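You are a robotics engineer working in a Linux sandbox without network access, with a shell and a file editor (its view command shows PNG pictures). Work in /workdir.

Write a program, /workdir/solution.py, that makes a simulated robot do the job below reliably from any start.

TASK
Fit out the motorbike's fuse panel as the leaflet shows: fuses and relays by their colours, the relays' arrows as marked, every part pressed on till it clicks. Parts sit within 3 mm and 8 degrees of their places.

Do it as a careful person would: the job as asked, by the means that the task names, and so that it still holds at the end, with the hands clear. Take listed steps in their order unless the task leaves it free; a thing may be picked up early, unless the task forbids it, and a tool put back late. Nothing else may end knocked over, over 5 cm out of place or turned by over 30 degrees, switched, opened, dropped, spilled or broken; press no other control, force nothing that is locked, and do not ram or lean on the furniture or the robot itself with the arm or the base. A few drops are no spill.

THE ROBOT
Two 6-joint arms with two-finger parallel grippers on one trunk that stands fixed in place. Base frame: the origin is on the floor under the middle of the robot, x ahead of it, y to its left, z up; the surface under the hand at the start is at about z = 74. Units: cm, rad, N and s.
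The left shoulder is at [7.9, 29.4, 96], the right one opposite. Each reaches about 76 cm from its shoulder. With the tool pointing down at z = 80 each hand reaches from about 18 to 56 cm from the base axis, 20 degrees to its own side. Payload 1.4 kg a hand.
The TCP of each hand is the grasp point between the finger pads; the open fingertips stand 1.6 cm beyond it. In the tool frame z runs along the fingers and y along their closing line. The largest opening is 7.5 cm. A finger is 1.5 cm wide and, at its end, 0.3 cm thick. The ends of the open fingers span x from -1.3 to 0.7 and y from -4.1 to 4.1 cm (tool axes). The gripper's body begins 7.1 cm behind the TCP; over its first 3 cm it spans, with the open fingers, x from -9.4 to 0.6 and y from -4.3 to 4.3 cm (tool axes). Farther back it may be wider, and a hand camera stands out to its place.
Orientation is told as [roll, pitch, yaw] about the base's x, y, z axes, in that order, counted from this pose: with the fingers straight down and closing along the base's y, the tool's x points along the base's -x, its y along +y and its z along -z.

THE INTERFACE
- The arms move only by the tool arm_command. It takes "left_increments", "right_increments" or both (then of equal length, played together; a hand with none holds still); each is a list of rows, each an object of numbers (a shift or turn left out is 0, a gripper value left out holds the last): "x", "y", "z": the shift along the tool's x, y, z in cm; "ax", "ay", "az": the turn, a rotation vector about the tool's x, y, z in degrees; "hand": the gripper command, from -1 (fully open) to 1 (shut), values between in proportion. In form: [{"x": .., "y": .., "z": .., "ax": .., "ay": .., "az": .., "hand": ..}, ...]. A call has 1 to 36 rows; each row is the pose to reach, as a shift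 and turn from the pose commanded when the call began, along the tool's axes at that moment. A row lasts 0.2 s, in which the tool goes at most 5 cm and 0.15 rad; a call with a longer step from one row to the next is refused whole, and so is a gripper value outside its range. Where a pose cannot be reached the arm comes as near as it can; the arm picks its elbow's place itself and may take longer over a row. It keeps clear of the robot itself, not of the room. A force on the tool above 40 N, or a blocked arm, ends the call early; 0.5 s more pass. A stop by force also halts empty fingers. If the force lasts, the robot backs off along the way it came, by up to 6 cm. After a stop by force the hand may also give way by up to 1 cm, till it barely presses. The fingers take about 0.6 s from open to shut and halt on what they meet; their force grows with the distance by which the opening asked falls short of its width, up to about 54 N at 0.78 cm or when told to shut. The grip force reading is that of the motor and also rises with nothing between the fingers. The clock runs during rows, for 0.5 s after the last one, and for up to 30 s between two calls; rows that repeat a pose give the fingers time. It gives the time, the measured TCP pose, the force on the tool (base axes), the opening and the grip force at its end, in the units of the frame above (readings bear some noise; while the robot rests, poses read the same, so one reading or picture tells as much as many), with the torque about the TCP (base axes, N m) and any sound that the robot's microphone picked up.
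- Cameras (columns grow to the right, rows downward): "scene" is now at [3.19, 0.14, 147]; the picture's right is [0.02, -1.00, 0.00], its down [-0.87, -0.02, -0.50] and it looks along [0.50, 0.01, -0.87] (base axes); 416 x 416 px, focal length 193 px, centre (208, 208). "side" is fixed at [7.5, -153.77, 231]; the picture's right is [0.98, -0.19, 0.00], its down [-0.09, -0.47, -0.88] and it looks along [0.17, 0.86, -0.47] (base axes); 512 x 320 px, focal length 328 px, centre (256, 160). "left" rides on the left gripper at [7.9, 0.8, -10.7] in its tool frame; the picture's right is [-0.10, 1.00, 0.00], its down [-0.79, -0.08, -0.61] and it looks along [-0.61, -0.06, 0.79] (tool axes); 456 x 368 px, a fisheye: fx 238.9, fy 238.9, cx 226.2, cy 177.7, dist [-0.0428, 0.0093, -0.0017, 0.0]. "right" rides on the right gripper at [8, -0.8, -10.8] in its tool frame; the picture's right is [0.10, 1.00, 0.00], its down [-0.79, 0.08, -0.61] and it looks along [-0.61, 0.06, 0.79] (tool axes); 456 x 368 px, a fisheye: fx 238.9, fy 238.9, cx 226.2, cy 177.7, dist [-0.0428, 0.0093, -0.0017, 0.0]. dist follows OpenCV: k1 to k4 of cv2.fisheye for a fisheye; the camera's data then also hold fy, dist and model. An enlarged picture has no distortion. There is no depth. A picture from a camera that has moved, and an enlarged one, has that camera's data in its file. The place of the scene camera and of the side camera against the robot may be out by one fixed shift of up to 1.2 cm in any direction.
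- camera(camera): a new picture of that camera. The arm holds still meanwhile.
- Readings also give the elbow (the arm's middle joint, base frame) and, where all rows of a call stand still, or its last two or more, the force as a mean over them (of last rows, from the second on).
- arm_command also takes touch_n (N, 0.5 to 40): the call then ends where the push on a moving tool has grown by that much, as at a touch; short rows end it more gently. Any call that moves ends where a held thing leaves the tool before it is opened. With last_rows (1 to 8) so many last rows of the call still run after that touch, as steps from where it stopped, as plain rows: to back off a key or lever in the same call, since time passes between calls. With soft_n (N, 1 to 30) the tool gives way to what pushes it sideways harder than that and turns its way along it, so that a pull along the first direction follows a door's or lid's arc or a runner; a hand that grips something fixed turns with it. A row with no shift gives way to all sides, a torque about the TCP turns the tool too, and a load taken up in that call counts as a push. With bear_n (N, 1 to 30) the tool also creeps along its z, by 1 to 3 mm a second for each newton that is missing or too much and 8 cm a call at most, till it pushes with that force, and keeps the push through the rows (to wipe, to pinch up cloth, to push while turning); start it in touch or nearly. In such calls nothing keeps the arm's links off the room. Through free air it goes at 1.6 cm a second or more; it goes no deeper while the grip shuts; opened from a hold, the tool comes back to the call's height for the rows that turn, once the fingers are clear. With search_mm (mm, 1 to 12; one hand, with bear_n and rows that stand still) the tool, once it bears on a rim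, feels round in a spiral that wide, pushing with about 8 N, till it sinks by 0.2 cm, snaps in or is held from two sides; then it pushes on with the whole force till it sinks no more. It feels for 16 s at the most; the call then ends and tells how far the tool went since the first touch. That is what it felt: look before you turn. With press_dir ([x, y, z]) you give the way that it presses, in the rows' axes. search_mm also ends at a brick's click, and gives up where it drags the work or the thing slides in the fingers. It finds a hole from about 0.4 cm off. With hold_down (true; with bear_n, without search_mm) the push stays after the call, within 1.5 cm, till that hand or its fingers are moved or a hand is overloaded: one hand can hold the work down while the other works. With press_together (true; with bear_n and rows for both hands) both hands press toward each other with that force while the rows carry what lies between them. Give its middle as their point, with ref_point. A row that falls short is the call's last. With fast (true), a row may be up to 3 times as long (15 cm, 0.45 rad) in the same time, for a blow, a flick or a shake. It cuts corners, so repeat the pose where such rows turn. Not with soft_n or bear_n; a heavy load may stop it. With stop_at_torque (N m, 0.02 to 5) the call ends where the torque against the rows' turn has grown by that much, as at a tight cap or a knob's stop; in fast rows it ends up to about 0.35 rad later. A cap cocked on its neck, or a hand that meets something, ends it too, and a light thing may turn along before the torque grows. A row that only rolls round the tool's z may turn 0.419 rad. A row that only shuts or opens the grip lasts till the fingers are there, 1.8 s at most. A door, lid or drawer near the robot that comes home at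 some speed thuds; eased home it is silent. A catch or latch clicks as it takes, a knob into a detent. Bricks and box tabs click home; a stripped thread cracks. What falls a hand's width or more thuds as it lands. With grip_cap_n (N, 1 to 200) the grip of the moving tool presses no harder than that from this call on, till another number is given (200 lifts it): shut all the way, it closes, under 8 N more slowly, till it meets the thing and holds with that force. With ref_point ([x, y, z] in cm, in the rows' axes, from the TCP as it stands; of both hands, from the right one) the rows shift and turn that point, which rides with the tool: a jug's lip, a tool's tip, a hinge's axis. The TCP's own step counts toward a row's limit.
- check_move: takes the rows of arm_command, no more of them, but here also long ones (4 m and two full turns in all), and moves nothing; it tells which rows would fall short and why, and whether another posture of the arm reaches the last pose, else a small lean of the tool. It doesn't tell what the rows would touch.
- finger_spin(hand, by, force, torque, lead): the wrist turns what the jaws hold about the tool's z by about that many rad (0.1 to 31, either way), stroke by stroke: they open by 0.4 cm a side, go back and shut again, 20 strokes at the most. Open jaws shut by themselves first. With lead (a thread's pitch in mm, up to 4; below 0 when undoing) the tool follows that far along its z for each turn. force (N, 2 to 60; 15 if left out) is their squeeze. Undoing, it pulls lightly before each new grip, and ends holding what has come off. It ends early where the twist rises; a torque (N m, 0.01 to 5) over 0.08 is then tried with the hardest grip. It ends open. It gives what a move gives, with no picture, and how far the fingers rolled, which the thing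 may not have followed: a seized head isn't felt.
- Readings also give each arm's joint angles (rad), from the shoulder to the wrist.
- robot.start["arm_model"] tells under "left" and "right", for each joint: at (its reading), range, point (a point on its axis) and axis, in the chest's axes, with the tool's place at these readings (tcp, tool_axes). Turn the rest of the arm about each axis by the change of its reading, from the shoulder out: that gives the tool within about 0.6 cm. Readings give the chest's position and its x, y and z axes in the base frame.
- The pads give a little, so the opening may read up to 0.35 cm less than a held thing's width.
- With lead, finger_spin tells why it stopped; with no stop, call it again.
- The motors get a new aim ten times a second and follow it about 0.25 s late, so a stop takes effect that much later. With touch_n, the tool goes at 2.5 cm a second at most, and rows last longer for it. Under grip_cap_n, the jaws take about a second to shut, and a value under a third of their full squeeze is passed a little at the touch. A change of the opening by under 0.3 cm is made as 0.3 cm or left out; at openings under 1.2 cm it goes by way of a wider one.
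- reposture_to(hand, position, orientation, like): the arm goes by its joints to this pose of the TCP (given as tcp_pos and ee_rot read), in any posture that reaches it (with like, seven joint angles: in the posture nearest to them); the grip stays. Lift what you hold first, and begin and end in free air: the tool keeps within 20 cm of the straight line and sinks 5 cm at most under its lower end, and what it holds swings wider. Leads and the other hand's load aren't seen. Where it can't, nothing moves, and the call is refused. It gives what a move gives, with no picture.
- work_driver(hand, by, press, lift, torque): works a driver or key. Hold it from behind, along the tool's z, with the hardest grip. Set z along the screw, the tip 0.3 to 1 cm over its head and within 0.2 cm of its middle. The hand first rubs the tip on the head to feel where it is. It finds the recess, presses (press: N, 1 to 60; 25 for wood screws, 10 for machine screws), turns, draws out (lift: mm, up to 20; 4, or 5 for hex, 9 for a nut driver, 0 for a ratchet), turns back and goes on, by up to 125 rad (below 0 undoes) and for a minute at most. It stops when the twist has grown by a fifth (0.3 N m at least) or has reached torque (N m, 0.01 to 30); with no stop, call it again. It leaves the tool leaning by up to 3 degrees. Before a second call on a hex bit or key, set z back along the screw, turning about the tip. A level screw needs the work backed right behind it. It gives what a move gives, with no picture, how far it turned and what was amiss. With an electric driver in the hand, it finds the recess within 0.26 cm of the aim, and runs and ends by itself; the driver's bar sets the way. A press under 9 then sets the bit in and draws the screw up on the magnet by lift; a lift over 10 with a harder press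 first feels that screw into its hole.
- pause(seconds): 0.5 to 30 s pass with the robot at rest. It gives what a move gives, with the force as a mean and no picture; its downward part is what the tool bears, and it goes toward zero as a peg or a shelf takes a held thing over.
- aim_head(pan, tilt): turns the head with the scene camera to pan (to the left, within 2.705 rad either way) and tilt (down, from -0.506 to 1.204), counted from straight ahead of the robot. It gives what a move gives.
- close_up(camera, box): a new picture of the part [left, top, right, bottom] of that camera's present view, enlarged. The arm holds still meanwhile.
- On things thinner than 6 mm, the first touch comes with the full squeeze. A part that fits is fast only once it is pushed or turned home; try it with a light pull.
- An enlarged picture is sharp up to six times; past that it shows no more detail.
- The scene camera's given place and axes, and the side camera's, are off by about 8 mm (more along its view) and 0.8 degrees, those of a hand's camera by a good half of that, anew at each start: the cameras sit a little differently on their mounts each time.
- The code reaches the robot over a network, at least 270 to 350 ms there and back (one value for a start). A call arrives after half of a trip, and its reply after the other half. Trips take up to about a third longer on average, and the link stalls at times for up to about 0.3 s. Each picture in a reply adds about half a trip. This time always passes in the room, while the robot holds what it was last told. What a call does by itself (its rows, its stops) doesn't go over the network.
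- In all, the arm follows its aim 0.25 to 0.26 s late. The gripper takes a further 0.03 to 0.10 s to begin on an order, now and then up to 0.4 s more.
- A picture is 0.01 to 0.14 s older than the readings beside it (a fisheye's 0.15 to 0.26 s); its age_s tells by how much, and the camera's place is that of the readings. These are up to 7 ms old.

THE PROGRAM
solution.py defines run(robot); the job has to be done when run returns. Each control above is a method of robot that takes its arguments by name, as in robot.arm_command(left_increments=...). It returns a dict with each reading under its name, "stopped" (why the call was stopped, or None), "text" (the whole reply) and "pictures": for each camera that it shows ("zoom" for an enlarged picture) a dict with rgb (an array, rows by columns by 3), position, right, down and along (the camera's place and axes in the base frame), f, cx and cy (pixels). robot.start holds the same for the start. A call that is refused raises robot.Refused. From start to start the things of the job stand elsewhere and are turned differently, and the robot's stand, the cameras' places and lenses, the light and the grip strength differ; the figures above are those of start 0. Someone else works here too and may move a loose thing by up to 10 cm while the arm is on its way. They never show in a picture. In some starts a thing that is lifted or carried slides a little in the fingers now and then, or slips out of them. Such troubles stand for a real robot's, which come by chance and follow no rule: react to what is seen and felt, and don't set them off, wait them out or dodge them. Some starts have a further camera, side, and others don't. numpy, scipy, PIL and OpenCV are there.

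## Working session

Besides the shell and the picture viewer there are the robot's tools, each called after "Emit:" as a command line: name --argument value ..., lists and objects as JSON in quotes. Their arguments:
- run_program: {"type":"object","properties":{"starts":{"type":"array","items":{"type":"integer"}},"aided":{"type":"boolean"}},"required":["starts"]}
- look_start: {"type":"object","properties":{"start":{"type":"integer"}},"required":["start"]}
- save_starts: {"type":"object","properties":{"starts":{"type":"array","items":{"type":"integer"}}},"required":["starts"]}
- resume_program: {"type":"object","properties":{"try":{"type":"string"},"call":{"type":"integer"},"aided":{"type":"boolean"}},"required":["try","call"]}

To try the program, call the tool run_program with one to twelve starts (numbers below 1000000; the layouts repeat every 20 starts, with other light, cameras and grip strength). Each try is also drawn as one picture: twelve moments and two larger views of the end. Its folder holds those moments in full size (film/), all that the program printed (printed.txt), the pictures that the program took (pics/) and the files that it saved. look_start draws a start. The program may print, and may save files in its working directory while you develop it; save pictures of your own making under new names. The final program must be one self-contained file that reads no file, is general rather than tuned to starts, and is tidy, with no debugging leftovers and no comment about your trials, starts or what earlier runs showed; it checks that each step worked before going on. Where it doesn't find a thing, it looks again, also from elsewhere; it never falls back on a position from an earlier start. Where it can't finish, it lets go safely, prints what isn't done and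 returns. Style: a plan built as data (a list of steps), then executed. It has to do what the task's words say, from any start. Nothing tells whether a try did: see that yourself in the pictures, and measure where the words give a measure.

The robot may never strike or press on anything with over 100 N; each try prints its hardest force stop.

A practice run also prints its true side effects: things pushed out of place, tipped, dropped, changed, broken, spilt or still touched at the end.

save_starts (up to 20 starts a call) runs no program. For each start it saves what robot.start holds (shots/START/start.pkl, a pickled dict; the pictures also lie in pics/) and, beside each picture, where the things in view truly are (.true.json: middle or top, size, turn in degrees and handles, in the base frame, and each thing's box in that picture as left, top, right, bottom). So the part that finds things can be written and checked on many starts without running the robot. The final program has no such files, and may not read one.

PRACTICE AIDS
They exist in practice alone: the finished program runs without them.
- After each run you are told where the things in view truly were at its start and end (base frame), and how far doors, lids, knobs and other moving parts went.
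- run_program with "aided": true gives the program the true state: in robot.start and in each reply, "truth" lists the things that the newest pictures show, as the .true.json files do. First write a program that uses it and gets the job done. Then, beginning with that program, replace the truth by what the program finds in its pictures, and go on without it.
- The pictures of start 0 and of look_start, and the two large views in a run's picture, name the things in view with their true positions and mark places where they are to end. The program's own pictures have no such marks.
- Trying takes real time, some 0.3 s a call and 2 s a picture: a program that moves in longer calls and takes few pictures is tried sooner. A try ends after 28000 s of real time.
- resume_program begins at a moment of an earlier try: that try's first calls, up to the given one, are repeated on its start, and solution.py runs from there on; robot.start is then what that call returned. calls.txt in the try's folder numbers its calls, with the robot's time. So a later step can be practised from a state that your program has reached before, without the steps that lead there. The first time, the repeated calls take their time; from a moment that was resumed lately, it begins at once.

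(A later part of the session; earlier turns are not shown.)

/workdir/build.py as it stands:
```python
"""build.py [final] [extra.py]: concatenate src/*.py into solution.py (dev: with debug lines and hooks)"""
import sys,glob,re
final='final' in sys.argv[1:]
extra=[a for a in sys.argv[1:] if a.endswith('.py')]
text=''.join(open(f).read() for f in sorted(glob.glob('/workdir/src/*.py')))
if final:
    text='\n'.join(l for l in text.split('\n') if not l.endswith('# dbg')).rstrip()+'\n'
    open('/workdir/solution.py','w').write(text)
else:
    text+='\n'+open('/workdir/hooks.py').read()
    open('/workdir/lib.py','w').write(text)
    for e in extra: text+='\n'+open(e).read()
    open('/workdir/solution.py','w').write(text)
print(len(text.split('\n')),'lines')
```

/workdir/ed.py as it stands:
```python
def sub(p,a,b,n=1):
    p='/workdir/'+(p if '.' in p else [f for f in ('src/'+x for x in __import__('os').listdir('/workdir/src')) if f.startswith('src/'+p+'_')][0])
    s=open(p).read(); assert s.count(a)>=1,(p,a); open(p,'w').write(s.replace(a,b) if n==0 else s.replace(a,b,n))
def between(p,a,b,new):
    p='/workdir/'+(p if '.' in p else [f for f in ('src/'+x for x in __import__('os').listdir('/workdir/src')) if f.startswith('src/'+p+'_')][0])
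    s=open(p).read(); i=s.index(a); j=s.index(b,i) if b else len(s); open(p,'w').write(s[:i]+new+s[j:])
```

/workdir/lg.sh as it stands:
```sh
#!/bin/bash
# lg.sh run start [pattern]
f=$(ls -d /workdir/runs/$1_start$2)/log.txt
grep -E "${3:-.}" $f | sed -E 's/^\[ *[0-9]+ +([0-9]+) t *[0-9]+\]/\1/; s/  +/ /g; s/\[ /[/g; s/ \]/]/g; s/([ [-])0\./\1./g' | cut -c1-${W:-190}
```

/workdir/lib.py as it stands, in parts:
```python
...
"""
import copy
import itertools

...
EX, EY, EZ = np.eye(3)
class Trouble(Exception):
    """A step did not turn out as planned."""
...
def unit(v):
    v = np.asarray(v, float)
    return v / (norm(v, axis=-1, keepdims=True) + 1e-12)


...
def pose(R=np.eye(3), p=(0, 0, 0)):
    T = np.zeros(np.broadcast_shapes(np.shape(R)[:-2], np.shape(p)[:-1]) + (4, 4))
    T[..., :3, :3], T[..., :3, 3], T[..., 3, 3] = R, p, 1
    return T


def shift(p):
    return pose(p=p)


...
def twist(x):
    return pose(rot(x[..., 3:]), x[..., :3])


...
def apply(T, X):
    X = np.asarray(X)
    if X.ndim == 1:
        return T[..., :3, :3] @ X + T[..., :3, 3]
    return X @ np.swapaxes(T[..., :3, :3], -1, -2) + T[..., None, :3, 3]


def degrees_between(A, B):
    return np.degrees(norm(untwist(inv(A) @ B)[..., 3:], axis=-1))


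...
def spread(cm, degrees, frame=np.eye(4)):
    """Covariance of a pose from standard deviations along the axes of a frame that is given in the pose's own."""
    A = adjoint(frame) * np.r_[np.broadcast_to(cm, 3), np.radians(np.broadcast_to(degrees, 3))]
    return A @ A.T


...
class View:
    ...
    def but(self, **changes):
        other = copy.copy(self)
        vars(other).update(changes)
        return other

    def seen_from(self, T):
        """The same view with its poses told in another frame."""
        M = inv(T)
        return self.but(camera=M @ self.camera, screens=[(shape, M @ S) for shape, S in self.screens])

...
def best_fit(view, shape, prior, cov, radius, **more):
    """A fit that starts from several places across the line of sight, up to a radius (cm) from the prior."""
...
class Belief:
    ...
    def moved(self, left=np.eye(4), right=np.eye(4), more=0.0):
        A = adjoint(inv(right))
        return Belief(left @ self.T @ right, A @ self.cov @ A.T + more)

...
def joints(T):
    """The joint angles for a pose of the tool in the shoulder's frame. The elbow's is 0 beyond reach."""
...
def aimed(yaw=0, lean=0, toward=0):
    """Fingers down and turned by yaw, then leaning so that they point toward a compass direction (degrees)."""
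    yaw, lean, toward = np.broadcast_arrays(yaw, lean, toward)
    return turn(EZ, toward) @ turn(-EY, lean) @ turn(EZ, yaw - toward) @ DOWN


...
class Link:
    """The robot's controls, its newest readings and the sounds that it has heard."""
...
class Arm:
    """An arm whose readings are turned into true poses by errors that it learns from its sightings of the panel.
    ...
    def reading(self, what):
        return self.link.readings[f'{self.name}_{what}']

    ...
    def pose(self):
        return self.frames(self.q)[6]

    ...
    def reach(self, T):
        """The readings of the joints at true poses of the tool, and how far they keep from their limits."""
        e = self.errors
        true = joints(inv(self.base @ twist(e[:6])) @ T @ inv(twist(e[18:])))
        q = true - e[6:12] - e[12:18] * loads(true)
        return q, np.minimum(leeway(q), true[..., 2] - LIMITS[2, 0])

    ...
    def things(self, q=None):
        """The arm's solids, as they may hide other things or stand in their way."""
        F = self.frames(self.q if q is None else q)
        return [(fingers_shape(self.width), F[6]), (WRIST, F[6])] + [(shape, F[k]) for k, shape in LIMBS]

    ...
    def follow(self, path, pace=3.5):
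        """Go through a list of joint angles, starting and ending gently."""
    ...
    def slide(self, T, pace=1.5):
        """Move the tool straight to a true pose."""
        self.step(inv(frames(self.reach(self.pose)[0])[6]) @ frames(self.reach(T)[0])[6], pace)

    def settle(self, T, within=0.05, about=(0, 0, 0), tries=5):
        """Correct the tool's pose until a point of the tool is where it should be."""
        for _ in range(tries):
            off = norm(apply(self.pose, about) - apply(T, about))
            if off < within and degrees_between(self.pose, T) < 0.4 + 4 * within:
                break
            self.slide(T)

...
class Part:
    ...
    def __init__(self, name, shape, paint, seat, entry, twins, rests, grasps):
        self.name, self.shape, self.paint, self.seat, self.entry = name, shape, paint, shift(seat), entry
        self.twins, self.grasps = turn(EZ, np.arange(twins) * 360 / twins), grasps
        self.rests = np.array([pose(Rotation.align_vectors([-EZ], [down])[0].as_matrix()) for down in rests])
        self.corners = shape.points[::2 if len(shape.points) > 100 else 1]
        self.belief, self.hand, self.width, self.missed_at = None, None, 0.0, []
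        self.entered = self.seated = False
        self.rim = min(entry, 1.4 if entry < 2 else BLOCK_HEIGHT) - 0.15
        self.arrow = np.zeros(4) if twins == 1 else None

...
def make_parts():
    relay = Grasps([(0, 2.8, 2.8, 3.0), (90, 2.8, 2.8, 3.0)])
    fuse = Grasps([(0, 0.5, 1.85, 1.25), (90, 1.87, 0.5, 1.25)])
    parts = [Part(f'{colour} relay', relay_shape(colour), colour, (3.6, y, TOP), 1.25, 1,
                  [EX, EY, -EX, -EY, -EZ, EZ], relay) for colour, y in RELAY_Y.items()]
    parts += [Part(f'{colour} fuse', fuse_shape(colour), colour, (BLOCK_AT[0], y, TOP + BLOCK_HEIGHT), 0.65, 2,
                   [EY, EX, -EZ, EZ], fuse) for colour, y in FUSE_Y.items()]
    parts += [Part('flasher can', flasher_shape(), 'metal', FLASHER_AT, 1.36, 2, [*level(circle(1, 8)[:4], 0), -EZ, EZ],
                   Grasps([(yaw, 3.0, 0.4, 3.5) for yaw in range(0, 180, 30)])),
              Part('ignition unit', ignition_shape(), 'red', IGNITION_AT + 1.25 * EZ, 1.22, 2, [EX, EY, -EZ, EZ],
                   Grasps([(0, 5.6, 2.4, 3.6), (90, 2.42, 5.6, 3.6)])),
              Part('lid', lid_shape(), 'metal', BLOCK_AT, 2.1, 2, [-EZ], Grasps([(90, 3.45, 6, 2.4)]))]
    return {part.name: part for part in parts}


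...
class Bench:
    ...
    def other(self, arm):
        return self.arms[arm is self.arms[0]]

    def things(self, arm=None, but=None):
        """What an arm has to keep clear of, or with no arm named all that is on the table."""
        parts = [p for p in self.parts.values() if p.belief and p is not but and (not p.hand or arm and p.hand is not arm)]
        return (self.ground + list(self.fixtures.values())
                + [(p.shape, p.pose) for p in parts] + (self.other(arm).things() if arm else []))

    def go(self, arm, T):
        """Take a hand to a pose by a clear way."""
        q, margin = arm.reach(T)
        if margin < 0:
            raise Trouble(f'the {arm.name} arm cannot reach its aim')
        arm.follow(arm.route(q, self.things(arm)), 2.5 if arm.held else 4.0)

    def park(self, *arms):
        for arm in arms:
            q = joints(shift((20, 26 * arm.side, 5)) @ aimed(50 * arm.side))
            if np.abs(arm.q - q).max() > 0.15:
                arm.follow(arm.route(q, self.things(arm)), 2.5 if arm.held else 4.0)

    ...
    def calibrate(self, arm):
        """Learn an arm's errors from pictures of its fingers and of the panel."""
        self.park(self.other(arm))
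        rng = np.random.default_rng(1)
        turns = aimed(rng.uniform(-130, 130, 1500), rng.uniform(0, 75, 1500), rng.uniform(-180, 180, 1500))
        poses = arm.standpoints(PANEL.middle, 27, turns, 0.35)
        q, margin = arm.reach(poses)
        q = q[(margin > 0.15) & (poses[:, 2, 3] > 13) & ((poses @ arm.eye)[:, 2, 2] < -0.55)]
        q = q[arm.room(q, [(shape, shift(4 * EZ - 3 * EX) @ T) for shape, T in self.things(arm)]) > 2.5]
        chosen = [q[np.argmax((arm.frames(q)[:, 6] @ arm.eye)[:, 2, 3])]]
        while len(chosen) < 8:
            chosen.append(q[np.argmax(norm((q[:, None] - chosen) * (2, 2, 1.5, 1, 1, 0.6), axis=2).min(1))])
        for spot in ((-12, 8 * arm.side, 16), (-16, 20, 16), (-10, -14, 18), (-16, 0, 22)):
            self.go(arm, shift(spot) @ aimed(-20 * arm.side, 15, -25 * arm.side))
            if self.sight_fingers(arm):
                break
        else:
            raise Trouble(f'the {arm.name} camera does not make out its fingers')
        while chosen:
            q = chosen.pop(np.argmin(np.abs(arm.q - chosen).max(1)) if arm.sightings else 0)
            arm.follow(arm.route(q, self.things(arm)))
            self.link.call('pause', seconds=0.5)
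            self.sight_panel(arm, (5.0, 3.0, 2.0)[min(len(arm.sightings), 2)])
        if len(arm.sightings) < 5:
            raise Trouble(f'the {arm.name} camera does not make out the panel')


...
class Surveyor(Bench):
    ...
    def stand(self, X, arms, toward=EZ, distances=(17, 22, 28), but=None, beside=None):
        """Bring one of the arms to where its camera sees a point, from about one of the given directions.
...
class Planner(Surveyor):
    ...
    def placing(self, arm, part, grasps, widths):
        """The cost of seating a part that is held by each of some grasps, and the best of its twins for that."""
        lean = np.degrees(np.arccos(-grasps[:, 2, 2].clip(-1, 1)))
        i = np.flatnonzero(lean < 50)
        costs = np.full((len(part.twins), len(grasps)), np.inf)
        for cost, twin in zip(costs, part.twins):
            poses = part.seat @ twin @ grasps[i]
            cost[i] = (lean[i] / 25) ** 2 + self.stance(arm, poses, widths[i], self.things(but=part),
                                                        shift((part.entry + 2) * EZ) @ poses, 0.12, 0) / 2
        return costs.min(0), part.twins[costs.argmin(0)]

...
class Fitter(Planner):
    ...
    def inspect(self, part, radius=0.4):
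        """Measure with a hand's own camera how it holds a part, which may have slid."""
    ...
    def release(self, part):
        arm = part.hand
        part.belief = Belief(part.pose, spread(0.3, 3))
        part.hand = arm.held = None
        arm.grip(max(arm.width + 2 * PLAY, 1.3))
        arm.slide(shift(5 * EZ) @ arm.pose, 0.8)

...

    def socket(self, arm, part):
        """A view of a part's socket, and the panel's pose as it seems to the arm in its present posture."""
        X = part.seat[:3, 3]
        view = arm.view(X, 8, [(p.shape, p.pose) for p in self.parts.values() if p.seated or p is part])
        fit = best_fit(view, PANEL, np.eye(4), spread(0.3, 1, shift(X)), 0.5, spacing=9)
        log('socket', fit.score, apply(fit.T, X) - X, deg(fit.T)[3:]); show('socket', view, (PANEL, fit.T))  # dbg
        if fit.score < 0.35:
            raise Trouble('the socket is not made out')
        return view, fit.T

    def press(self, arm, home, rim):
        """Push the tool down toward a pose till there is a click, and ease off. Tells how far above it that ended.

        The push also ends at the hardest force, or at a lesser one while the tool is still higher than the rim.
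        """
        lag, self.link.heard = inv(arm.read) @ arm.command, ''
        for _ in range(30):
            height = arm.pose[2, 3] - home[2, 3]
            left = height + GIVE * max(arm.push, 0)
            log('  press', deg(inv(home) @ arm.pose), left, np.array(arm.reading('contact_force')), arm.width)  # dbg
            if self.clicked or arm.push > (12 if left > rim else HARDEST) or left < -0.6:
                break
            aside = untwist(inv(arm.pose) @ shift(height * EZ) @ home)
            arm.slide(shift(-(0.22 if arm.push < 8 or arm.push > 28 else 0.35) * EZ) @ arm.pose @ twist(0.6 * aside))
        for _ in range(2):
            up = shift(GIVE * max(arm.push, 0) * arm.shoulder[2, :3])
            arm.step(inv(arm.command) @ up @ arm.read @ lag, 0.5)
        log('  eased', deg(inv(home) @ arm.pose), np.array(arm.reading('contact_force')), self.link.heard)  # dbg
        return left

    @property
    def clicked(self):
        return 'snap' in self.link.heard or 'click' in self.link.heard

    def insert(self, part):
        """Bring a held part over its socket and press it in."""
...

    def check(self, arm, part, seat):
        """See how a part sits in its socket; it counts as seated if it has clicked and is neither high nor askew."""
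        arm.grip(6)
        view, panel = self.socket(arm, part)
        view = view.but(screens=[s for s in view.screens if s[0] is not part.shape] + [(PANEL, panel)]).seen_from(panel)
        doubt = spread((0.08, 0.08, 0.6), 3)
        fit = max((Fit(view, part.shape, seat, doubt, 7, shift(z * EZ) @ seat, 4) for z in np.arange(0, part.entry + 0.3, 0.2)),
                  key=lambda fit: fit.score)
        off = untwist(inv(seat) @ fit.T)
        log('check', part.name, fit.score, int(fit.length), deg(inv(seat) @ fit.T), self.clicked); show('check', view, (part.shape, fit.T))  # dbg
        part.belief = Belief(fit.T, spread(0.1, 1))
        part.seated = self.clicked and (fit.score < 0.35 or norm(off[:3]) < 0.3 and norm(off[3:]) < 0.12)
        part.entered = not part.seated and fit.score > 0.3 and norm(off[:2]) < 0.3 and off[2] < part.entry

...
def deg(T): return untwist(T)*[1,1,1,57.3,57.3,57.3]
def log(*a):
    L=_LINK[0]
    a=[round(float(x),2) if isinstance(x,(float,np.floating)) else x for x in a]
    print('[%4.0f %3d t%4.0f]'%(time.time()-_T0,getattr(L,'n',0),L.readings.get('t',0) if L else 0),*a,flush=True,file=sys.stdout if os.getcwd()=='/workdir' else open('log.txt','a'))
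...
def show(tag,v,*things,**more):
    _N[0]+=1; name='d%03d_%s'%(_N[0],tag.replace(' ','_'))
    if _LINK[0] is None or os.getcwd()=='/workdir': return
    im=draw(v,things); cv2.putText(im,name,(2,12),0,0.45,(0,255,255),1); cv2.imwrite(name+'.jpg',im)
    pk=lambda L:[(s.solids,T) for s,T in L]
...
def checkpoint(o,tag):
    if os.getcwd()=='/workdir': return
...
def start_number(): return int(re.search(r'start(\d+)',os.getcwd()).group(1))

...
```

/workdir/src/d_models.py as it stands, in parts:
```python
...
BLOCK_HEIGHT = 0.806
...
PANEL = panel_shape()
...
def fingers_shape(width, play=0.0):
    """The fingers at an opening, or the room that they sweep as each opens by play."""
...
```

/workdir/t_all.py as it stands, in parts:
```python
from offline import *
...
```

```bash
cd /workdir && cat > e1.py <<'EOF'
from ed import *
between('j','    def socket(self','    def press(self','''    def socket(self, arm, part):
        """A view of a part's socket, told against the panel that it shows, and where the panel seems to the arm."""
        X = part.seat[:3, 3]
        seated = [(p.shape, p.pose) for p in self.parts.values() if p.seated]
        view = arm.view(X, 4.5 + part.shape.span, seated + self.other(arm).things() + [(part.shape, part.pose)])
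        fit = best_fit(view, PANEL, np.eye(4), spread(0.3, 1, shift(X)), 0.5, spacing=9)
        log('socket', arm.name, fit.score, int(fit.length), apply(fit.T, X) - X, deg(fit.T)[3:]); show('socket', view, (PANEL, fit.T))  # dbg
        if fit.score < 0.35:
            raise Trouble(f'the {arm.name} camera does not make out the socket')
        view = view.seen_from(fit.T)
        return view.but(screens=view.screens[:2] + seated + [(PANEL, np.eye(4))]), fit.T

    def gauge(self, part, helper):
        """Where a held part is against the panel, by its hand's camera and by a helping hand's from the side."""
        arm = part.hand
        view, panel = self.socket(arm, part)
        belief = part.belief.moved(left=inv(panel) @ arm.pose, more=spread(0.25, 0.5))
        views = [view]
        with contextlib.suppress(Trouble):
            views += [self.socket(helper, part)[0]] if helper else []
        for view in views:
            view.screens.append((fingers_shape(arm.width), belief.T @ inv(part.belief.T)))
            after, fit = belief.after(view, part.shape, 0.3)
            log('gauge', fit.score, int(fit.length), after.T[:3, 3] - part.seat[:3, 3], deg(inv(belief.T) @ after.T)); show('gauge', view, (part.shape, fit.T))  # dbg
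            belief = after if fit.score > 0.4 else belief
        return belief.T

    def watch(self, part):
        """Bring the free hand to where it sees a held part along the closing line. None if it cannot get there."""
        arm = part.hand
        across = np.outer((1, -1), unit(arm.pose[:3, 1] * (1, 1, 0))) + 0.55 * EZ
        with contextlib.suppress(Trouble):
            return self.stand(part.seat[:3, 3] + part.entry * EZ, [self.other(arm)], across, (22, 28, 35), part, arm)

''')
between('j','        self.park(self.other(arm))\n        self.go(arm, shift((part.entry + 3.5)','    def check(','''        self.park(self.other(arm))
        self.go(arm, shift((part.entry + 4) * EZ) @ seat @ inv(part.belief.T))
        arm.slide(shift((part.entry + 1.6) * EZ) @ seat @ inv(part.belief.T))
        before = part.belief.T
        self.inspect(part)
        if degrees_between(before, part.belief.T) > 10 or not part.arrow_known:
            raise Trouble(f'the {part.name} is not held as it should be')
        helper = self.watch(part)
        for gap in (0.35, 0.2):
            home = seat @ inv(self.gauge(part, helper)) @ arm.pose
            arm.settle(shift((part.entry + gap) * EZ) @ home, gap / 7, part.belief.T[:3, 3], 6)
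        checkpoint(self, 'hover ' + part.name)  # dbg
        left = self.press(arm, home, part.rim)
        if not self.clicked and left > part.rim:
            arm.slide(shift(1.0 * EZ) @ arm.pose)
            raise Trouble(f'the {part.name} did not find its socket')
        self.release(part)
        self.check(arm, part, seat)

''')
sub('j','''        view, panel = self.socket(arm, part)
        view = view.but(screens=[s for s in view.screens if s[0] is not part.shape] + [(PANEL, panel)]).seen_from(panel)
        doubt = spread((0.08, 0.08, 0.6), 3)
''','''        view, doubt = self.socket(arm, part)[0], spread((0.08, 0.08, 0.6), 3)
''')
sub('a','import copy\n','import contextlib\nimport copy\n')
sub('f',"self.rim = min(entry, 1.4 if entry < 2 else BLOCK_HEIGHT) - 0.15","self.rim = entry - 0.15")
sub('f',"BLOCK_AT, 2.1, 2,","BLOCK_AT, BLOCK_HEIGHT, 2,")
sub('i',"shift((part.entry + 2) * EZ) @ poses","shift((part.entry + 4) * EZ) @ poses")
EOF
python3 e1.py && cat > x_order.py <<'EOF'
def STEPS(b,steps):
    s=start_number(); parts=steps[4:]
    pick={0:[4,2,5],1:[5,2,4],2:[6,4,0],3:[7,2,8]}[s%4]
    return b,steps[:4]+[parts[k] for k in pick]
EOF
python3 build.py x_order.py && (timeout 1500 python3 t_all.py "range(0,20)" > cover0.txt 2>&1 &) ; sleep 1; echo ok
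```

```text
1899 lines
ok
```

Emit:
run_program --starts '[20,21,22,23]'

```text
start 20: the program ran to its end; ended at 596 s after 298 calls; force stops 0; side effects: none; picture: runs/015_start20/film.png
truly, at the start (base frame, cm): yellow blade fuse middle [31.0, 10.9, 74.3], turned 90.0 degrees; red blade fuse middle [30.7, 29.9, 74.3], turned -55.0 degrees; blue blade fuse middle [39.7, -4.4, 74.3], turned -1.0 degrees; green blade fuse middle [28.9, 3.0, 74.3], turned -67.0 degrees; white relay middle [46.9, 26.0, 75.4], turned -44.0 degrees; blue relay middle [41.2, 25.5, 75.4], turned 138.0 degrees; flasher can middle [61.2, 11.9, 75.5], turned -102.0 degrees; red ignition unit middle [31.6, -8.6, 75.2], turned -152.0 degrees; clear fuse lid middle [34.6, -19.5, 75.2], turned 49.0 degrees; orange blade fuse middle [36.5, 12.0, 76.3], turned -90.0 degrees; fuse stand middle [36.5, 12.0, 75.0], turned -90.0 degrees; flasher stand middle [51.0, -17.5, 75.2], turned -90.0 degrees; relay stand middle [48.9, 19.6, 75.2], turned -108.0 degrees; float chamber lid middle [58.7, 36.2, 77.2], turned -90.0 degrees
truly, at the end (base frame, cm): yellow blade fuse middle [47.4, 1.1, 78.7], turned 90.0 degrees; red blade fuse middle [30.7, 29.9, 74.3], turned -55.0 degrees; blue blade fuse middle [39.7, -4.4, 74.3], turned -1.0 degrees; green blade fuse middle [47.4, 3.5, 78.7], turned -90.0 degrees; white relay middle [46.9, 26.0, 75.4], turned -44.0 degrees; blue relay middle [41.2, 25.5, 75.4], turned 138.0 degrees; flasher can middle [61.2, 11.9, 75.5], turned -102.0 degrees; red ignition unit middle [31.6, -8.6, 75.2], turned -152.0 degrees; clear fuse lid middle [34.6, -19.5, 75.2], turned 49.0 degrees
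FAILED fit the flasher can the flasher can cannot be grasped as it lies

start 21: the program ran to its end; ended at 1192 s after 679 calls; force stops 0; side effects: none; picture: runs/015_start21/film.png
truly, at the start (base frame, cm): yellow blade fuse middle [27.3, 40.6, 74.3], turned -26.0 degrees; red blade fuse middle [21.4, 28.6, 74.3], turned -8.0 degrees; blue blade fuse middle [32.6, 24.4, 74.6], turned 172.0 degrees; green blade fuse middle [28.3, 7.1, 74.3], turned 90.0 degrees; white relay middle [49.5, 34.0, 75.4], turned -70.0 degrees; blue relay middle [42.0, 38.5, 75.4], turned 25.0 degrees; flasher can middle [51.8, -3.3, 75.5], turned -108.0 degrees; red ignition unit middle [24.4, -4.6, 75.2], turned 99.0 degrees; clear fuse lid middle [22.6, 8.9, 75.2], turned -73.0 degrees; orange blade fuse middle [26.5, 27.0, 76.3], turned -90.0 degrees; fuse stand middle [26.5, 27.0, 75.0], turned -90.0 degrees; flasher stand middle [36.1, -4.3, 75.2], turned -88.0 degrees; relay stand middle [40.8, 33.7, 75.2], turned -88.0 degrees; float chamber lid middle [48.7, 51.2, 77.2], turned -90.0 degrees; brass float middle [55.2, 46.5, 77.8], turned -90.0 degrees; carburettor parts board middle [55.5, 51.5, 77.0], turned -90.0 degrees
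truly, at the end (base frame, cm): yellow blade fuse middle [25.8, 13.8, 74.3], turned -173.0 degrees; red blade fuse middle [21.4, 28.6, 74.3], turned -8.0 degrees; blue blade fuse middle [32.6, 24.4, 74.6], turned 172.0 degrees; green blade fuse middle [31.8, 13.2, 74.3], turned 168.0 degrees; white relay middle [49.5, 34.0, 75.4], turned -70.0 degrees; blue relay middle [42.0, 38.5, 75.4], turned 25.0 degrees; flasher can middle [44.6, 9.1, 78.9], turned -91.0 degrees; red ignition unit middle [24.4, -4.6, 75.2], turned 99.0 degrees; clear fuse lid middle [22.6, 8.9, 75.2], turned -73.0 degrees; float chamber lid middle [48.7, 51.2, 77.2], turned -90.0 degrees; black carburettor top middle [54.0, 56.5, 77.2], turned -90.0 degrees; relay stand middle [40.8, 33.7, 75.2], turned -88.0 degrees; orange blade fuse middle [26.5, 27.0, 76.3], turned -90.0 degrees; fuse stand middle [26.5, 27.0, 75.0], turned -90.0 degrees; brass float middle [55.2, 46.5, 77.8], turned -90.0 degrees; carburettor parts board middle [55.5, 51.5, 77.0], turned -90.0 degrees
FAILED fit the green fuse the green fuse did not find its socket
FAILED fit the yellow fuse the yellow fuse did not find its socket

start 22: the program ran to its end; ended at 786 s after 434 calls; force stops 0; side effects: none; picture: runs/015_start22/film.png
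truly, at the start (base frame, cm): yellow blade fuse middle [31.3, 36.8, 74.3], turned 144.0 degrees; red blade fuse middle [38.0, 26.9, 74.3], turned 3.0 degrees; blue blade fuse middle [31.9, 8.0, 74.3], turned 77.0 degrees; green blade fuse middle [35.3, 15.0, 74.3], turned -146.0 degrees; white relay middle [58.0, 31.3, 75.4], turned 131.0 degrees; blue relay middle [41.1, 35.3, 75.4], turned 33.0 degrees; flasher can middle [54.4, 3.9, 77.0], turned 94.0 degrees; red ignition unit middle [24.4, 16.2, 75.2], turned -103.0 degrees; clear fuse lid middle [30.9, -8.7, 75.2], turned -6.0 degrees; orange blade fuse middle [31.5, 22.0, 76.3], turned -90.0 degrees; fuse stand middle [31.5, 22.0, 75.0], turned -90.0 degrees; relay stand middle [49.3, 26.9, 75.2], turned -90.0 degrees; flasher stand middle [46.0, -7.5, 75.2], turned -90.0 degrees; float chamber lid middle [53.7, 46.2, 77.2], turned -90.0 degrees; brass float middle [60.2, 41.5, 77.8], turned -90.0 degrees; black carburettor top middle [59.0, 51.5, 77.2], turned -90.0 degrees
truly, at the end (base frame, cm): yellow blade fuse middle [42.4, 11.1, 78.7], turned -90.0 degrees; red blade fuse middle [38.0, 26.9, 74.3], turned 3.0 degrees; blue blade fuse middle [31.9, 8.0, 74.3], turned 77.0 degrees; green blade fuse middle [35.3, 15.0, 74.3], turned -146.0 degrees; white relay middle [58.0, 31.3, 75.4], turned 131.0 degrees; blue relay middle [49.6, 10.9, 78.6], turned -90.0 degrees; flasher can middle [54.4, 3.9, 77.0], turned 94.0 degrees; red ignition unit middle [24.4, 16.2, 75.2], turned -103.0 degrees; clear fuse lid middle [30.9, -8.7, 75.2], turned -6.0 degrees; float chamber lid middle [53.7, 46.2, 77.2], turned -90.0 degrees; black carburettor top middle [59.0, 51.5, 77.2], turned -90.0 degrees; orange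 blade fuse middle [31.5, 22.0, 76.3], turned -90.0 degrees; fuse stand middle [31.5, 22.0, 75.0], turned -90.0 degrees; brass float middle [60.2, 41.5, 77.8], turned -90.0 degrees; carburettor parts board middle [60.5, 46.5, 77.0], turned -90.0 degrees; relay stand middle [49.3, 26.9, 75.2], turned -90.0 degrees
FAILED fit the red fuse the red fuse cannot be grasped as it lies

start 23: the program ran to its end; ended at 1181 s after 680 calls; force stops 0; side effects: none; picture: runs/015_start23/film.png
truly, at the start (base frame, cm): yellow blade fuse middle [37.3, 39.3, 74.3], turned 106.0 degrees; red blade fuse middle [28.7, 38.5, 74.3], turned -104.0 degrees; blue blade fuse middle [26.5, 27.6, 74.3], turned 59.0 degrees; green blade fuse middle [36.6, 14.2, 74.3], turned 159.0 degrees; white relay middle [56.4, 27.1, 75.4], turned 43.0 degrees; blue relay middle [42.9, 35.9, 75.4], turned 164.0 degrees; flasher can middle [23.6, 5.4, 75.5], turned 75.0 degrees; red ignition unit middle [32.4, 4.7, 75.2], turned -111.0 degrees; clear fuse lid middle [31.3, -7.4, 75.2], turned 55.0 degrees; orange blade fuse middle [31.5, 22.0, 76.3], turned -90.0 degrees; fuse stand middle [31.5, 22.0, 75.0], turned -90.0 degrees; flasher stand middle [46.0, -7.5, 75.2], turned -90.0 degrees; relay stand middle [42.7, 31.0, 75.2], turned -101.0 degrees; float chamber lid middle [53.7, 46.2, 77.2], turned -90.0 degrees; brass float middle [60.2, 41.5, 77.8], turned -90.0 degrees
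truly, at the end (base frame, cm): yellow blade fuse middle [37.3, 39.3, 74.3], turned 106.0 degrees; red blade fuse middle [28.7, 38.5, 74.3], turned -104.0 degrees; blue blade fuse middle [32.4, 11.8, 74.3], turned 88.0 degrees; green blade fuse middle [36.6, 14.2, 74.3], turned 159.0 degrees; white relay middle [56.4, 27.1, 75.4], turned 43.0 degrees; blue relay middle [42.9, 35.9, 75.4], turned 164.0 degrees; flasher can middle [49.6, 4.1, 78.9], turned 86.0 degrees; red ignition unit middle [32.4, 4.7, 75.2], turned -111.0 degrees; clear fuse lid middle [42.4, 14.7, 78.8], turned 90.0 degrees; float chamber lid middle [53.7, 46.2, 77.2], turned -90.0 degrees; relay stand middle [42.7, 31.0, 75.2], turned -101.0 degrees; black carburettor top middle [59.0, 51.5, 77.2], turned -90.0 degrees; orange blade fuse middle [31.5, 22.0, 76.3], turned -90.0 degrees; fuse stand middle [31.5, 22.0, 75.0], turned -90.0 degrees; brass float middle [60.2, 41.5, 77.8], turned -90.0 degrees
FAILED fit the blue fuse the blue fuse did not find its socket
```

```bash
cd /workdir && ./lg.sh 015 20 "=====|socket|gauge|press|eased|check|TROUBLE|chain|TEXT" | sed -n 5,60p
```

```text
38 ===== calibrate the right arm
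68 checkpoint cal
68 ===== fit the yellow fuse
78 chain yellow fuse 5.02 [('right', [.0, 1.0, .0], [1.0, .0, .0], [.0, .2, .6]), ('left', [-.3, .0, -1.0], [.0, -1.0, .0], [.2, -.0, .6])]
96 chain yellow fuse 4.23 [('right', [.0, 1.0, .0], [1.0, .0, .0], [.0, .4, .4]), ('left', [-.3, .0, -1.0], [.0, -1.0, .0], [.2, -.0, .6])]
119 chain yellow fuse .69 [('left', [-.3, .0, -1.0], [.0, -1.0, .0], [.1, .0, .5])]
125 socket left .68 3764 [-.01 .11 .05] [.16 .3 .21]
126 socket right .69 3699 [.12 -.02 .06] [.31 .11 -.37]
126 gauge .62 168 [-.17 .1 2.25] [.02 . .02 -.01 .08 -.13]
126 gauge .73 264 [-.18 .1 2.27] [.01 -. .02 .02 -.13 -.11]
133 socket left .66 3653 [-.01 .06 .04] [.21 .16 .15]
134 socket right .68 3472 [.11 -.01 .08] [.27 .11 -.34]
134 gauge .67 160 [.16 -.08 1.37] [.05 -.01 .04 -.08 .07 -.04]
134 gauge .72 260 [.19 -.08 1.35] [-.03 . -.02 -.03 -.19 -.07]
140 checkpoint hover yellow fuse
140 press [-.28 .06 -.83 -.15 .01 .24] .87 [-3.4 2.1 -.3] .42
141 press [-.22 .03 -.68 -.05 .17 .18] .73 [-3.8 2.3 1.1] .42
142 press [-.2 .03 -.58 -.13 .35 .28] .7 [.9 -1. 4.3] .42
143 press [-.11 -.01 -.46 . -.01 -.04] .62 [3.8 -2.8 7.5] .42
144 press [-.1 . -.41 . -.01 -.04] .55 [-2.7 2.1 6.5] .42
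145 press [-.09 .04 -.36 . -.01 -.04] .56 [.3 -.3 9.5] .42
146 press [-. -.01 -.23 .03 -.12 .07] .49 [2. . 13.4] .42
147 press [.03 .01 -.12 .02 -.01 .01] .42 [-2.7 1.6 15.3] .42
148 press [.05 .03 .05 .02 -. .02] .34 [-1.8 1.9 19.8] .42
149 TEXT arm_command heard: snap
149 press [.11 .01 .3 -.19 .18 .06] .09 [-4.2 2.6 20.5] .42
151 eased [-.02 -.09 .01 -.27 .41 .17] [-3.8 3.7 .4] heard: snap
155 socket left .7 3654 [. .08 .05] [.14 .24 .13]
155 check yellow fuse .69 338 [.02 -.02 .13 .56 .99 .74] True
155 checkpoint yellow fuse
155 ===== fit the flasher can
166 TROUBLE the flasher can cannot be grasped as it lies
178 TROUBLE the flasher can cannot be grasped as it lies
190 TROUBLE the flasher can cannot be grasped as it lies
202 TROUBLE the flasher can cannot be grasped as it lies
205 ===== fit the green fuse
214 chain green fuse 4.7 [('left', [.0, 1.0, .0], [1.0, .0, .0], [.0, .2, .2]), ('right', [-.3, .0, -1.0], [.0, -1.0, .0], [.2, -.0, .6])]
230 chain green fuse 3.97 [('left', [.0, 1.0, .0], [1.0, .0, .0], [-.0, .3, .1]), ('right', [.3, .0, -1.0], [.0, 1.0, .0], [.1, .0, .9])]
257 chain green fuse .89 [('right', [.3, .0, -1.0], [.0, 1.0, .0], [.1, .0, .8])]
263 socket right .69 3527 [.06 -.12 .11] [.18 .5 .06]
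264 socket left .7 3769 [-.1 -.13 .03] [.08 -.1 -.2]
264 gauge .62 178 [-.29 .1 2.01] [-.04 -.01 .05 .01 .01 .1]
264 gauge .81 325 [-.27 .1 1.99] [.02 . -.02 .02 .06 .09]
271 socket right .66 3138 [.07 -.14 .11] [.09 .42 .01]
272 socket left .71 3765 [-.09 -.11 .05] [.06 -.06 -.16]
272 gauge .62 167 [.02 -.03 .8] [. .01 .01 .11 .04 .25]
272 gauge .71 321 [-. -.03 .83] [-.03 . .03 .01 -.11 .16]
278 checkpoint hover green fuse
278 press [-.16 .06 -.69 -.15 -.11 .03] .71 [5.5 4.1 -1.5] .39
279 press [-.36 .04 -.89 . . .15] .96 [-.6 -.3 .6] .39
280 press [-.09 .03 -.68 .07 .4 .1] .68 [1.7 1.6 .1] .39
281 press [-.01 .07 -.56 .02 .06 -.02] .62 [4.3 4.2 4.1] .39
282 press [-.03 . -.46 .04 .17 .04] .49 [-5.9 -2.8 2.1] .39
283 press [-.04 -.04 -.41 .04 .17 .04] .57 [2.4 3.2 8.4] .39
284 press [-.05 -.09 -.29 -.16 -.1 -.02] .5 [2.1 2.8 10.3] .39
285 press [. -.07 -.19 .05 .17 -.13] .41 [-4.3 -2.7 11.4] .39
```

```bash
cd /workdir && ./lg.sh 015 21 "=====|socket|gauge|press|eased|check|TROUBLE|chain|TEXT|inspect" | sed -n 5,70p; cat cover0.txt
```

```text
38 ===== calibrate the right arm
68 checkpoint cal
68 ===== fit the green fuse
78 chain green fuse 3.91 [('right', [.0, 1.0, .0], [1.0, .0, .0], [.0, .1, .2]), ('left', [.0, .0, -1.0], [.0, -1.0, .0], [.2, -.0, .8])]
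99 inspect green fuse .74 830 .97 [-.02 .01 .04 -.67 -.27 .04] 1.78
99 chain green fuse 2.99 [('right', [.0, 1.0, .0], [1.0, .0, .0], [.0, .2, .2]), ('left', [.0, .0, -1.0], [.0, -1.0, .0], [.2, -.0, .8])]
101 inspect green fuse .71 816 .97 [-.02 -.01 .03 -.23 .58 -.05] 1.78
123 inspect green fuse .68 329 .87 [-.05 .02 .11 .55 -.17 .57] .43
124 chain green fuse .09 [('left', [.0, .0, -1.0], [.0, -1.0, .0], [.2, -.0, .7])]
127 inspect green fuse .67 339 .85 [. . .02 .29 -.77 .12] .43
130 socket left .72 3489 [-. -.05 -.02] [.15 .4 .19]
131 socket right .75 4121 [-.07 -.01 -.22] [-.3 .22 .23]
131 gauge .67 154 [-.31 .08 2.41] [.01 -.01 .02 -.14 -.06 -.02]
131 gauge .74 271 [-.32 .08 2.46] [.01 -. .04 .01 .19 -.1]
133 socket left .71 3370 [-.01 -.02 -.01] [.2 .36 .17]
134 socket right .73 3870 [-.06 . -.22] [-.31 .22 .21]
134 gauge .67 144 [.02 -.05 .94] [. -.01 .01 -.05 -.04 .01]
134 gauge .79 259 [-.01 -.05 .99] [.03 -. .05 .01 .17 -.16]
140 checkpoint hover green fuse
140 press [-.02 -.04 -.84 -.06 -.09 -.01] .85 [1.2 -.4 .5] .43
141 press [.02 -.01 -.75 .34 .19 -.17] .75 [-2.6 -.4 .2] .43
142 press [.04 .07 -.67 -.02 .24 .22] .71 [.3 .7 2.5] .43
143 press [.06 -.02 -.53 -.02 .25 .34] .61 [-.2 . 3.8] .43
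144 press [.08 .02 -.42 -.12 .08 -.01] .58 [2.7 -.8 8.4] .43
145 press [.09 .02 -.28 -.06 .2 -.01] .53 [-.2 .1 13.] .43
147 eased [.05 .15 -.45 .28 .02 -.29] [3.2 -2.3 .4] 
148 TROUBLE the green fuse did not find its socket
150 chain green fuse .11 [('left', [.0, .0, -1.0], [.0, -1.0, .0], [.2, .0, .7])]
154 inspect green fuse .64 336 .86 [.01 . -.01 .01 -.06 .09] .43
157 socket left .72 3655 [-.04 -.07 -.05] [.2 .36 .03]
158 socket right .71 4391 [-.06 .01 -.15] [-.26 .16 .28]
158 gauge .68 154 [-.1 .11 2.46] [-.02 .01 -.02 -.07 -.04 -.12]
158 gauge .78 247 [-.14 .12 2.55] [.04 -.01 .09 .03 .23 -.01]
165 socket left .72 3422 [-.02 .01 -.02] [.3 .35 .2]
166 socket right .69 4099 [-.04 . -.16] [-.2 .14 .28]
166 gauge .7 144 [.03 -.07 .97] [.01 -.01 .03 -.07 -.04 .]
166 gauge .84 227 [.01 -.07 1.01] [.02 -. .04 -.01 .16 -.03]
172 checkpoint hover green fuse
172 press [-.06 -.06 -.86 .05 -.13 -.02] .87 [-.3 .1 .4] .43
173 press [-.09 -.03 -.79 -.12 -.13 .04] .8 [-.7 .5 .7] .43
174 press [-.07 .01 -.66 -.12 -.02 .04] .71 [-.7 -.7 2.6] .43
175 press [-.03 .01 -.51 -.12 -.13 .04] .62 [3. -.7 5.7] .43
176 press [-.03 .05 -.44 -.01 -.13 -.07] .6 [2.1 -.5 8.] .43
177 press [.03 -. -.28 -.01 -.13 .04] .55 [1.7 -.2 13.6] .43
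179 eased [-.07 .1 -.41 .05 -.13 -.19] [-4.5 .1 .5] 
180 TROUBLE the green fuse did not find its socket
183 chain green fuse .11 [('left', [.0, .0, -1.0], [.0, -1.0, .0], [.2, .0, .7])]
187 inspect green fuse .64 336 .86 [.01 . -.01 .01 -.02 -.03] .43
190 socket left .72 3634 [-.02 -.06 -.04] [.25 .26 .02]
191 socket right .78 4172 [-.06 -.01 -.2] [-.28 .18 .34]
191 gauge .67 155 [-.04 .11 2.51] [-.01 . -.01 -.01 -.02 -.02]
191 gauge .8 292 [-.08 .11 2.6] [.04 -.01 .09 -.02 .2 -.15]
198 socket left .71 3388 [-.04 -.07 -.01] [.18 .35 .04]
199 socket right .75 3890 [-.06 -.01 -.19] [-.26 .17 .33]
199 gauge .68 143 [.06 -.03 .9] [-.01 . . .02 -.02 .]
199 gauge .85 281 [.01 -.02 .99] [.05 -. .09 -. .35 -.17]
205 checkpoint hover green fuse
205 press [-.09 -.03 -.94 .01 -.21 .05] .94 [-1.5 1. -1.2] .43
206 press [-.02 -.05 -.75 .01 -.09 .05] .76 [.5 -.9 .4] .43
207 press [. .01 -.62 -.11 -.09 .05] .68 [.4 -1.1 2.9] .43
208 press [.03 .01 -.53 -.11 -.09 .05] .63 [-.7 .4 4.9] .43
209 press [. .1 -.45 .01 .19 -.29] .6 [-1.1 .1 7.4] .43
210 press [.07 .03 -.35 .13 .08 -.17] .59 [2.6 .4 11.7] .43
211 press [.07 -.01 -.18 .01 .31 -.06] .48 [-.9 1.5 15.2] .43
212 press [.14 -.02 -.1 .01 .37 -.06] .55 [2.1 .2 22.8] .43
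214 eased [.11 -.03 -.32 .01 .08 .05] [-1.1 2. -.4] 
 0  5.3/2  7.4/3  6.4/2  2.6/2  4.3/2  4.3/2  6.4/3  7.3/2  3.3/1 |  5.5/2  6.2/3  9.3/3  2.5/2  4.5/2  4.6/2  5.3/2  6.1/2  3.3/1
 1  6.6/3  6.8/3  3.9/2  2.2/2  7.3/3  5.8/2  -P-    -P-    2.1/1 |  -P-    -P-    4.4/2  4.8/2  6.0/2  3.7/2  -C-    -P-    2.1/1
 2  5.4/3  5.9/3  7.2/2  3.5/2  5.3/2  7.3/2  7.3/3  6.0/2  1.4/1 |  5.9/3  5.8/3  9.8/3  2.8/2  7.1/3  8.9/3  7.4/2  3.7/2  1.4/1
 3  -P-    5.6/3  7.3/3  2.3/2  5.6/2  8.9/2  7.4/2  9.2/3  1.5/1 |  -P-    5.7/3  4.1/2  2.3/2  5.5/2  7.3/2  7.1/3  9.0/2  1.5/1
 4  5.8/3  6.1/3  3.8/2  2.7/2  7.9/3  -P-    7.7/3  -C-    1.3/1 |  6.7/3  6.6/3  4.1/2  2.6/2  7.7/3  -P-    7.8/3  7.1/3  1.3/1
 5  6.4/2  7.0/3  -C-    2.9/2  4.8/2  4.6/2  5.3/2  4.6/2  1.8/1 |  6.2/2  8.3/3  -C-    2.6/2  4.5/2  5.0/2  6.4/3  6.0/2  1.8/1
 6  8.4/2  -P-    -C-    -P-    6.1/2  9.1/3  5.3/2  8.4/2  2.9/1 |  7.2/2  -P-    7.2/3  -P-    4.5/2  7.1/2  7.4/3  6.8/2  2.9/1
 7  5.8/2  5.5/3  4.9/2  2.5/2  4.5/2  6.0/2  7.0/2  -P-    1.4/1 |  5.5/2  7.4/2  4.9/2  2.5/2  4.5/2  3.7/2  8.3/3  -C-    1.4/1
 8  8.5/3  7.1/3  9.3/2  3.1/2  7.4/2  -C-    9.2/1  6.9/3  1.4/1 |  8.2/3  7.8/3 10.7/3  3.1/2  6.5/3  7.1/3  6.3/3  -C-    1.4/1
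 9  5.7/3  5.9/3  4.4/2  2.6/2  7.7/3  9.1/3  7.8/3  -C-    1.8/1 |  5.7/3  -C-    5.3/2  2.6/2  7.7/3  9.1/2  8.0/3  -C-    1.8/1
10  6.5/2  6.8/3  -P-    4.2/2  4.3/2  4.3/2    ?    5.4/2  3.0/1 |  6.9/2  6.9/3  -P-    4.2/2  5.9/2  6.3/3    ?    6.5/3  3.0/1
11  6.3/3  -P-    -P-    3.0/2  7.5/2  4.5/2  8.4/1  7.4/3  1.4/1 |  5.9/3  9.9/3  -P-    3.0/2  5.7/2  7.9/3  8.2/2  6.9/2  1.4/1
12  6.0/3  1.6/1  -P-    3.0/2  6.4/3  5.3/2  7.3/2  5.3/2  2.1/1 |  5.9/3  1.6/1  -P-    3.0/2  5.3/2  4.5/2  7.1/3  6.0/2  2.1/1
13  1.7/1  5.9/3  -P-    3.4/2  7.4/2  5.3/2  7.1/3  9.7/3  1.4/1 |  1.7/1  5.8/3  8.5/3  3.2/2  7.1/3  6.0/2  7.7/2  -C-    1.4/1
14  6.1/3  6.1/3  6.2/2  4.0/2  5.3/2  5.3/2  7.3/2  8.2/2  1.6/1 |  8.5/2  6.6/3  4.7/2  4.2/2  6.4/3  5.2/2  7.1/3  8.3/3  1.6/1
15  -P-    6.7/3  6.9/2  2.4/2  4.7/2  3.8/2  5.2/2  5.3/2  1.4/1 |  -P-    8.9/3  5.6/2  2.5/2  -C-    6.7/3  6.9/2  4.5/2  1.4/1
16  8.5/3  -C-   11.4/3  4.5/2  6.3/2  6.2/2  7.2/3  -C-    1.7/1 |  8.0/3  8.2/3  -P-    4.5/2  8.8/3  5.0/2  7.2/3  8.4/3  1.7/1
17  6.4/3  5.3/3  4.7/2  2.9/2  5.3/2  6.3/3  7.8/3  8.2/2  2.1/1 |  6.3/3  6.1/3  5.4/2  2.9/2  6.4/3  5.3/2  7.7/3  6.8/3  2.1/1
18  4.1/2  5.2/3  4.3/2  4.1/2  7.9/3  6.8/2  7.3/2  9.3/3  3.5/1 |  4.3/2  5.3/3  4.1/2  2.2/2  4.7/2  4.3/2  6.2/2  6.4/2  3.5/1
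19  6.5/2  -P-    -C-    4.2/3  6.1/2  5.3/2  7.4/3  6.7/2  3.9/1 |  7.7/2  -P-    -C-    4.3/3  4.5/2  5.5/2  5.3/2  6.7/2  3.9/1
```

```bash
cd /workdir && cat > x_fric.py <<'EOF'
def run(robot):
    link=Link(robot); rng=np.random.default_rng(start_number()); out=[]
    for name in ('left','right'):
        arm=Arm(link,name)
        for P,R in (((42,8*arm.side,88),aimed(20,10,0)),((34,16*arm.side,92),aimed(-50*arm.side,50,-60*arm.side))):
            q=arm.reach(shift(P)@R)[0]; arm.follow([arm.q,q])
            for k in range(7):
                T=arm.pose@twist(rng.normal(size=6)*[.5,.5,.5,.01,.01,.01]) if k%2 else shift((0,0,rng.choice([-1.3,1.3])))@arm.pose
                qs=arm.reach(T)[0]
                for i in range(6):
                    out.append((name,k,i,qs,joints(arm.command),arm.q,np.array(arm.reading('joint angles')),norm(arm.pose[:3,3]-T[:3,3])))
                    arm.slide(T)
                out.append((name,k,6,qs,joints(arm.command),arm.q,np.array(arm.reading('joint angles')),norm(arm.pose[:3,3]-T[:3,3])))
        arm.follow([arm.q,joints(shift((20, 26 * arm.side, 5)) @ aimed(50 * arm.side))])
    pickle.dump(out,open('fric.pkl','wb'))
EOF
python3 build.py x_fric.py
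```

```text
1910 lines
```

Emit:
run_program --starts '[20,23]'

```text
start 20: the program crashed; ended at 121 s after 87 calls; force stops 0; side effects: none; picture: runs/016_start20/film.png
truly, at the start (base frame, cm): yellow blade fuse middle [31.0, 10.9, 74.3], turned 90.0 degrees; red blade fuse middle [30.7, 29.9, 74.3], turned -55.0 degrees; blue blade fuse middle [39.7, -4.4, 74.3], turned -1.0 degrees; green blade fuse middle [28.9, 3.0, 74.3], turned -67.0 degrees; white relay middle [46.9, 26.0, 75.4], turned -44.0 degrees; blue relay middle [41.2, 25.5, 75.4], turned 138.0 degrees; flasher can middle [61.2, 11.9, 75.5], turned -102.0 degrees; red ignition unit middle [31.6, -8.6, 75.2], turned -152.0 degrees; clear fuse lid middle [34.6, -19.5, 75.2], turned 49.0 degrees; orange blade fuse middle [36.5, 12.0, 76.3], turned -90.0 degrees; fuse stand middle [36.5, 12.0, 75.0], turned -90.0 degrees; flasher stand middle [51.0, -17.5, 75.2], turned -90.0 degrees; relay stand middle [48.9, 19.6, 75.2], turned -108.0 degrees; float chamber lid middle [58.7, 36.2, 77.2], turned -90.0 degrees
truly, at the end (base frame, cm): yellow blade fuse middle [31.0, 10.9, 74.3], turned 90.0 degrees; red blade fuse middle [30.7, 29.9, 74.3], turned -55.0 degrees; blue blade fuse middle [39.7, -4.4, 74.3], turned -1.0 degrees; green blade fuse middle [28.9, 3.0, 74.3], turned -67.0 degrees; white relay middle [46.9, 26.0, 75.4], turned -44.0 degrees; blue relay middle [41.2, 25.5, 75.4], turned 138.0 degrees; flasher can middle [61.2, 11.9, 75.5], turned -102.0 degrees; red ignition unit middle [31.6, -8.6, 75.2], turned -152.0 degrees; clear fuse lid middle [34.6, -19.5, 75.2], turned 49.0 degrees; flasher stand middle [51.0, -17.5, 75.2], turned -90.0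 degrees; orange blade fuse middle [36.5, 12.0, 76.3], turned -90.0 degrees; fuse stand middle [36.5, 12.0, 75.0], turned -90.0 degrees; relay stand middle [48.9, 19.6, 75.2], turned -108.0 degrees
Traceback (most recent call last):
  File "solution.py", line 1898, in run
    arm=Arm(link,name)
  File "solution.py", line 679, in __init__
    self.lens = link.readings['pictures'][name]
                ~~~~~~~~~~~~~~~~~~~~~~~~~^^^^^^
KeyError: 'right'

start 23: the program crashed; ended at 117 s after 87 calls; force stops 0; side effects: none; picture: runs/016_start23/film.png
truly, at the start (base frame, cm): yellow blade fuse middle [37.3, 39.3, 74.3], turned 106.0 degrees; red blade fuse middle [28.7, 38.5, 74.3], turned -104.0 degrees; blue blade fuse middle [26.5, 27.6, 74.3], turned 59.0 degrees; green blade fuse middle [36.6, 14.2, 74.3], turned 159.0 degrees; white relay middle [56.4, 27.1, 75.4], turned 43.0 degrees; blue relay middle [42.9, 35.9, 75.4], turned 164.0 degrees; flasher can middle [23.6, 5.4, 75.5], turned 75.0 degrees; red ignition unit middle [32.4, 4.7, 75.2], turned -111.0 degrees; clear fuse lid middle [31.3, -7.4, 75.2], turned 55.0 degrees; orange blade fuse middle [31.5, 22.0, 76.3], turned -90.0 degrees; fuse stand middle [31.5, 22.0, 75.0], turned -90.0 degrees; flasher stand middle [46.0, -7.5, 75.2], turned -90.0 degrees; relay stand middle [42.7, 31.0, 75.2], turned -101.0 degrees; float chamber lid middle [53.7, 46.2, 77.2], turned -90.0 degrees; brass float middle [60.2, 41.5, 77.8], turned -90.0 degrees
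truly, at the end (base frame, cm): yellow blade fuse middle [37.3, 39.3, 74.3], turned 106.0 degrees; red blade fuse middle [28.7, 38.5, 74.3], turned -104.0 degrees; blue blade fuse middle [26.5, 27.6, 74.3], turned 59.0 degrees; green blade fuse middle [36.6, 14.2, 74.3], turned 159.0 degrees; white relay middle [56.4, 27.1, 75.4], turned 43.0 degrees; blue relay middle [42.9, 35.9, 75.4], turned 164.0 degrees; flasher can middle [23.6, 5.4, 75.5], turned 75.0 degrees; red ignition unit middle [32.4, 4.7, 75.2], turned -111.0 degrees; clear fuse lid middle [31.3, -7.4, 75.2], turned 55.0 degrees; flasher stand middle [46.0, -7.5, 75.2], turned -90.0 degrees; orange blade fuse middle [31.5, 22.0, 76.3], turned -90.0 degrees; fuse stand middle [31.5, 22.0, 75.0], turned -90.0 degrees; float chamber lid middle [53.7, 46.2, 77.2], turned -90.0 degrees; relay stand middle [42.7, 31.0, 75.2], turned -101.0 degrees; black carburettor top middle [59.0, 51.5, 77.2], turned -90.0 degrees
Traceback (most recent call last):
  File "solution.py", line 1898, in run
    arm=Arm(link,name)
  File "solution.py", line 679, in __init__
    self.lens = link.readings['pictures'][name]
                ~~~~~~~~~~~~~~~~~~~~~~~~~^^^^^^
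KeyError: 'right'
```

```bash
cd /workdir && sed -i "s/    for name in ('left','right'):/    for arm in [Arm(link,'left'),Arm(link,'right')]:/; s/        arm=Arm(link,name)/        name=arm.name/" x_fric.py && python3 build.py x_fric.py
```

```text
1910 lines
```

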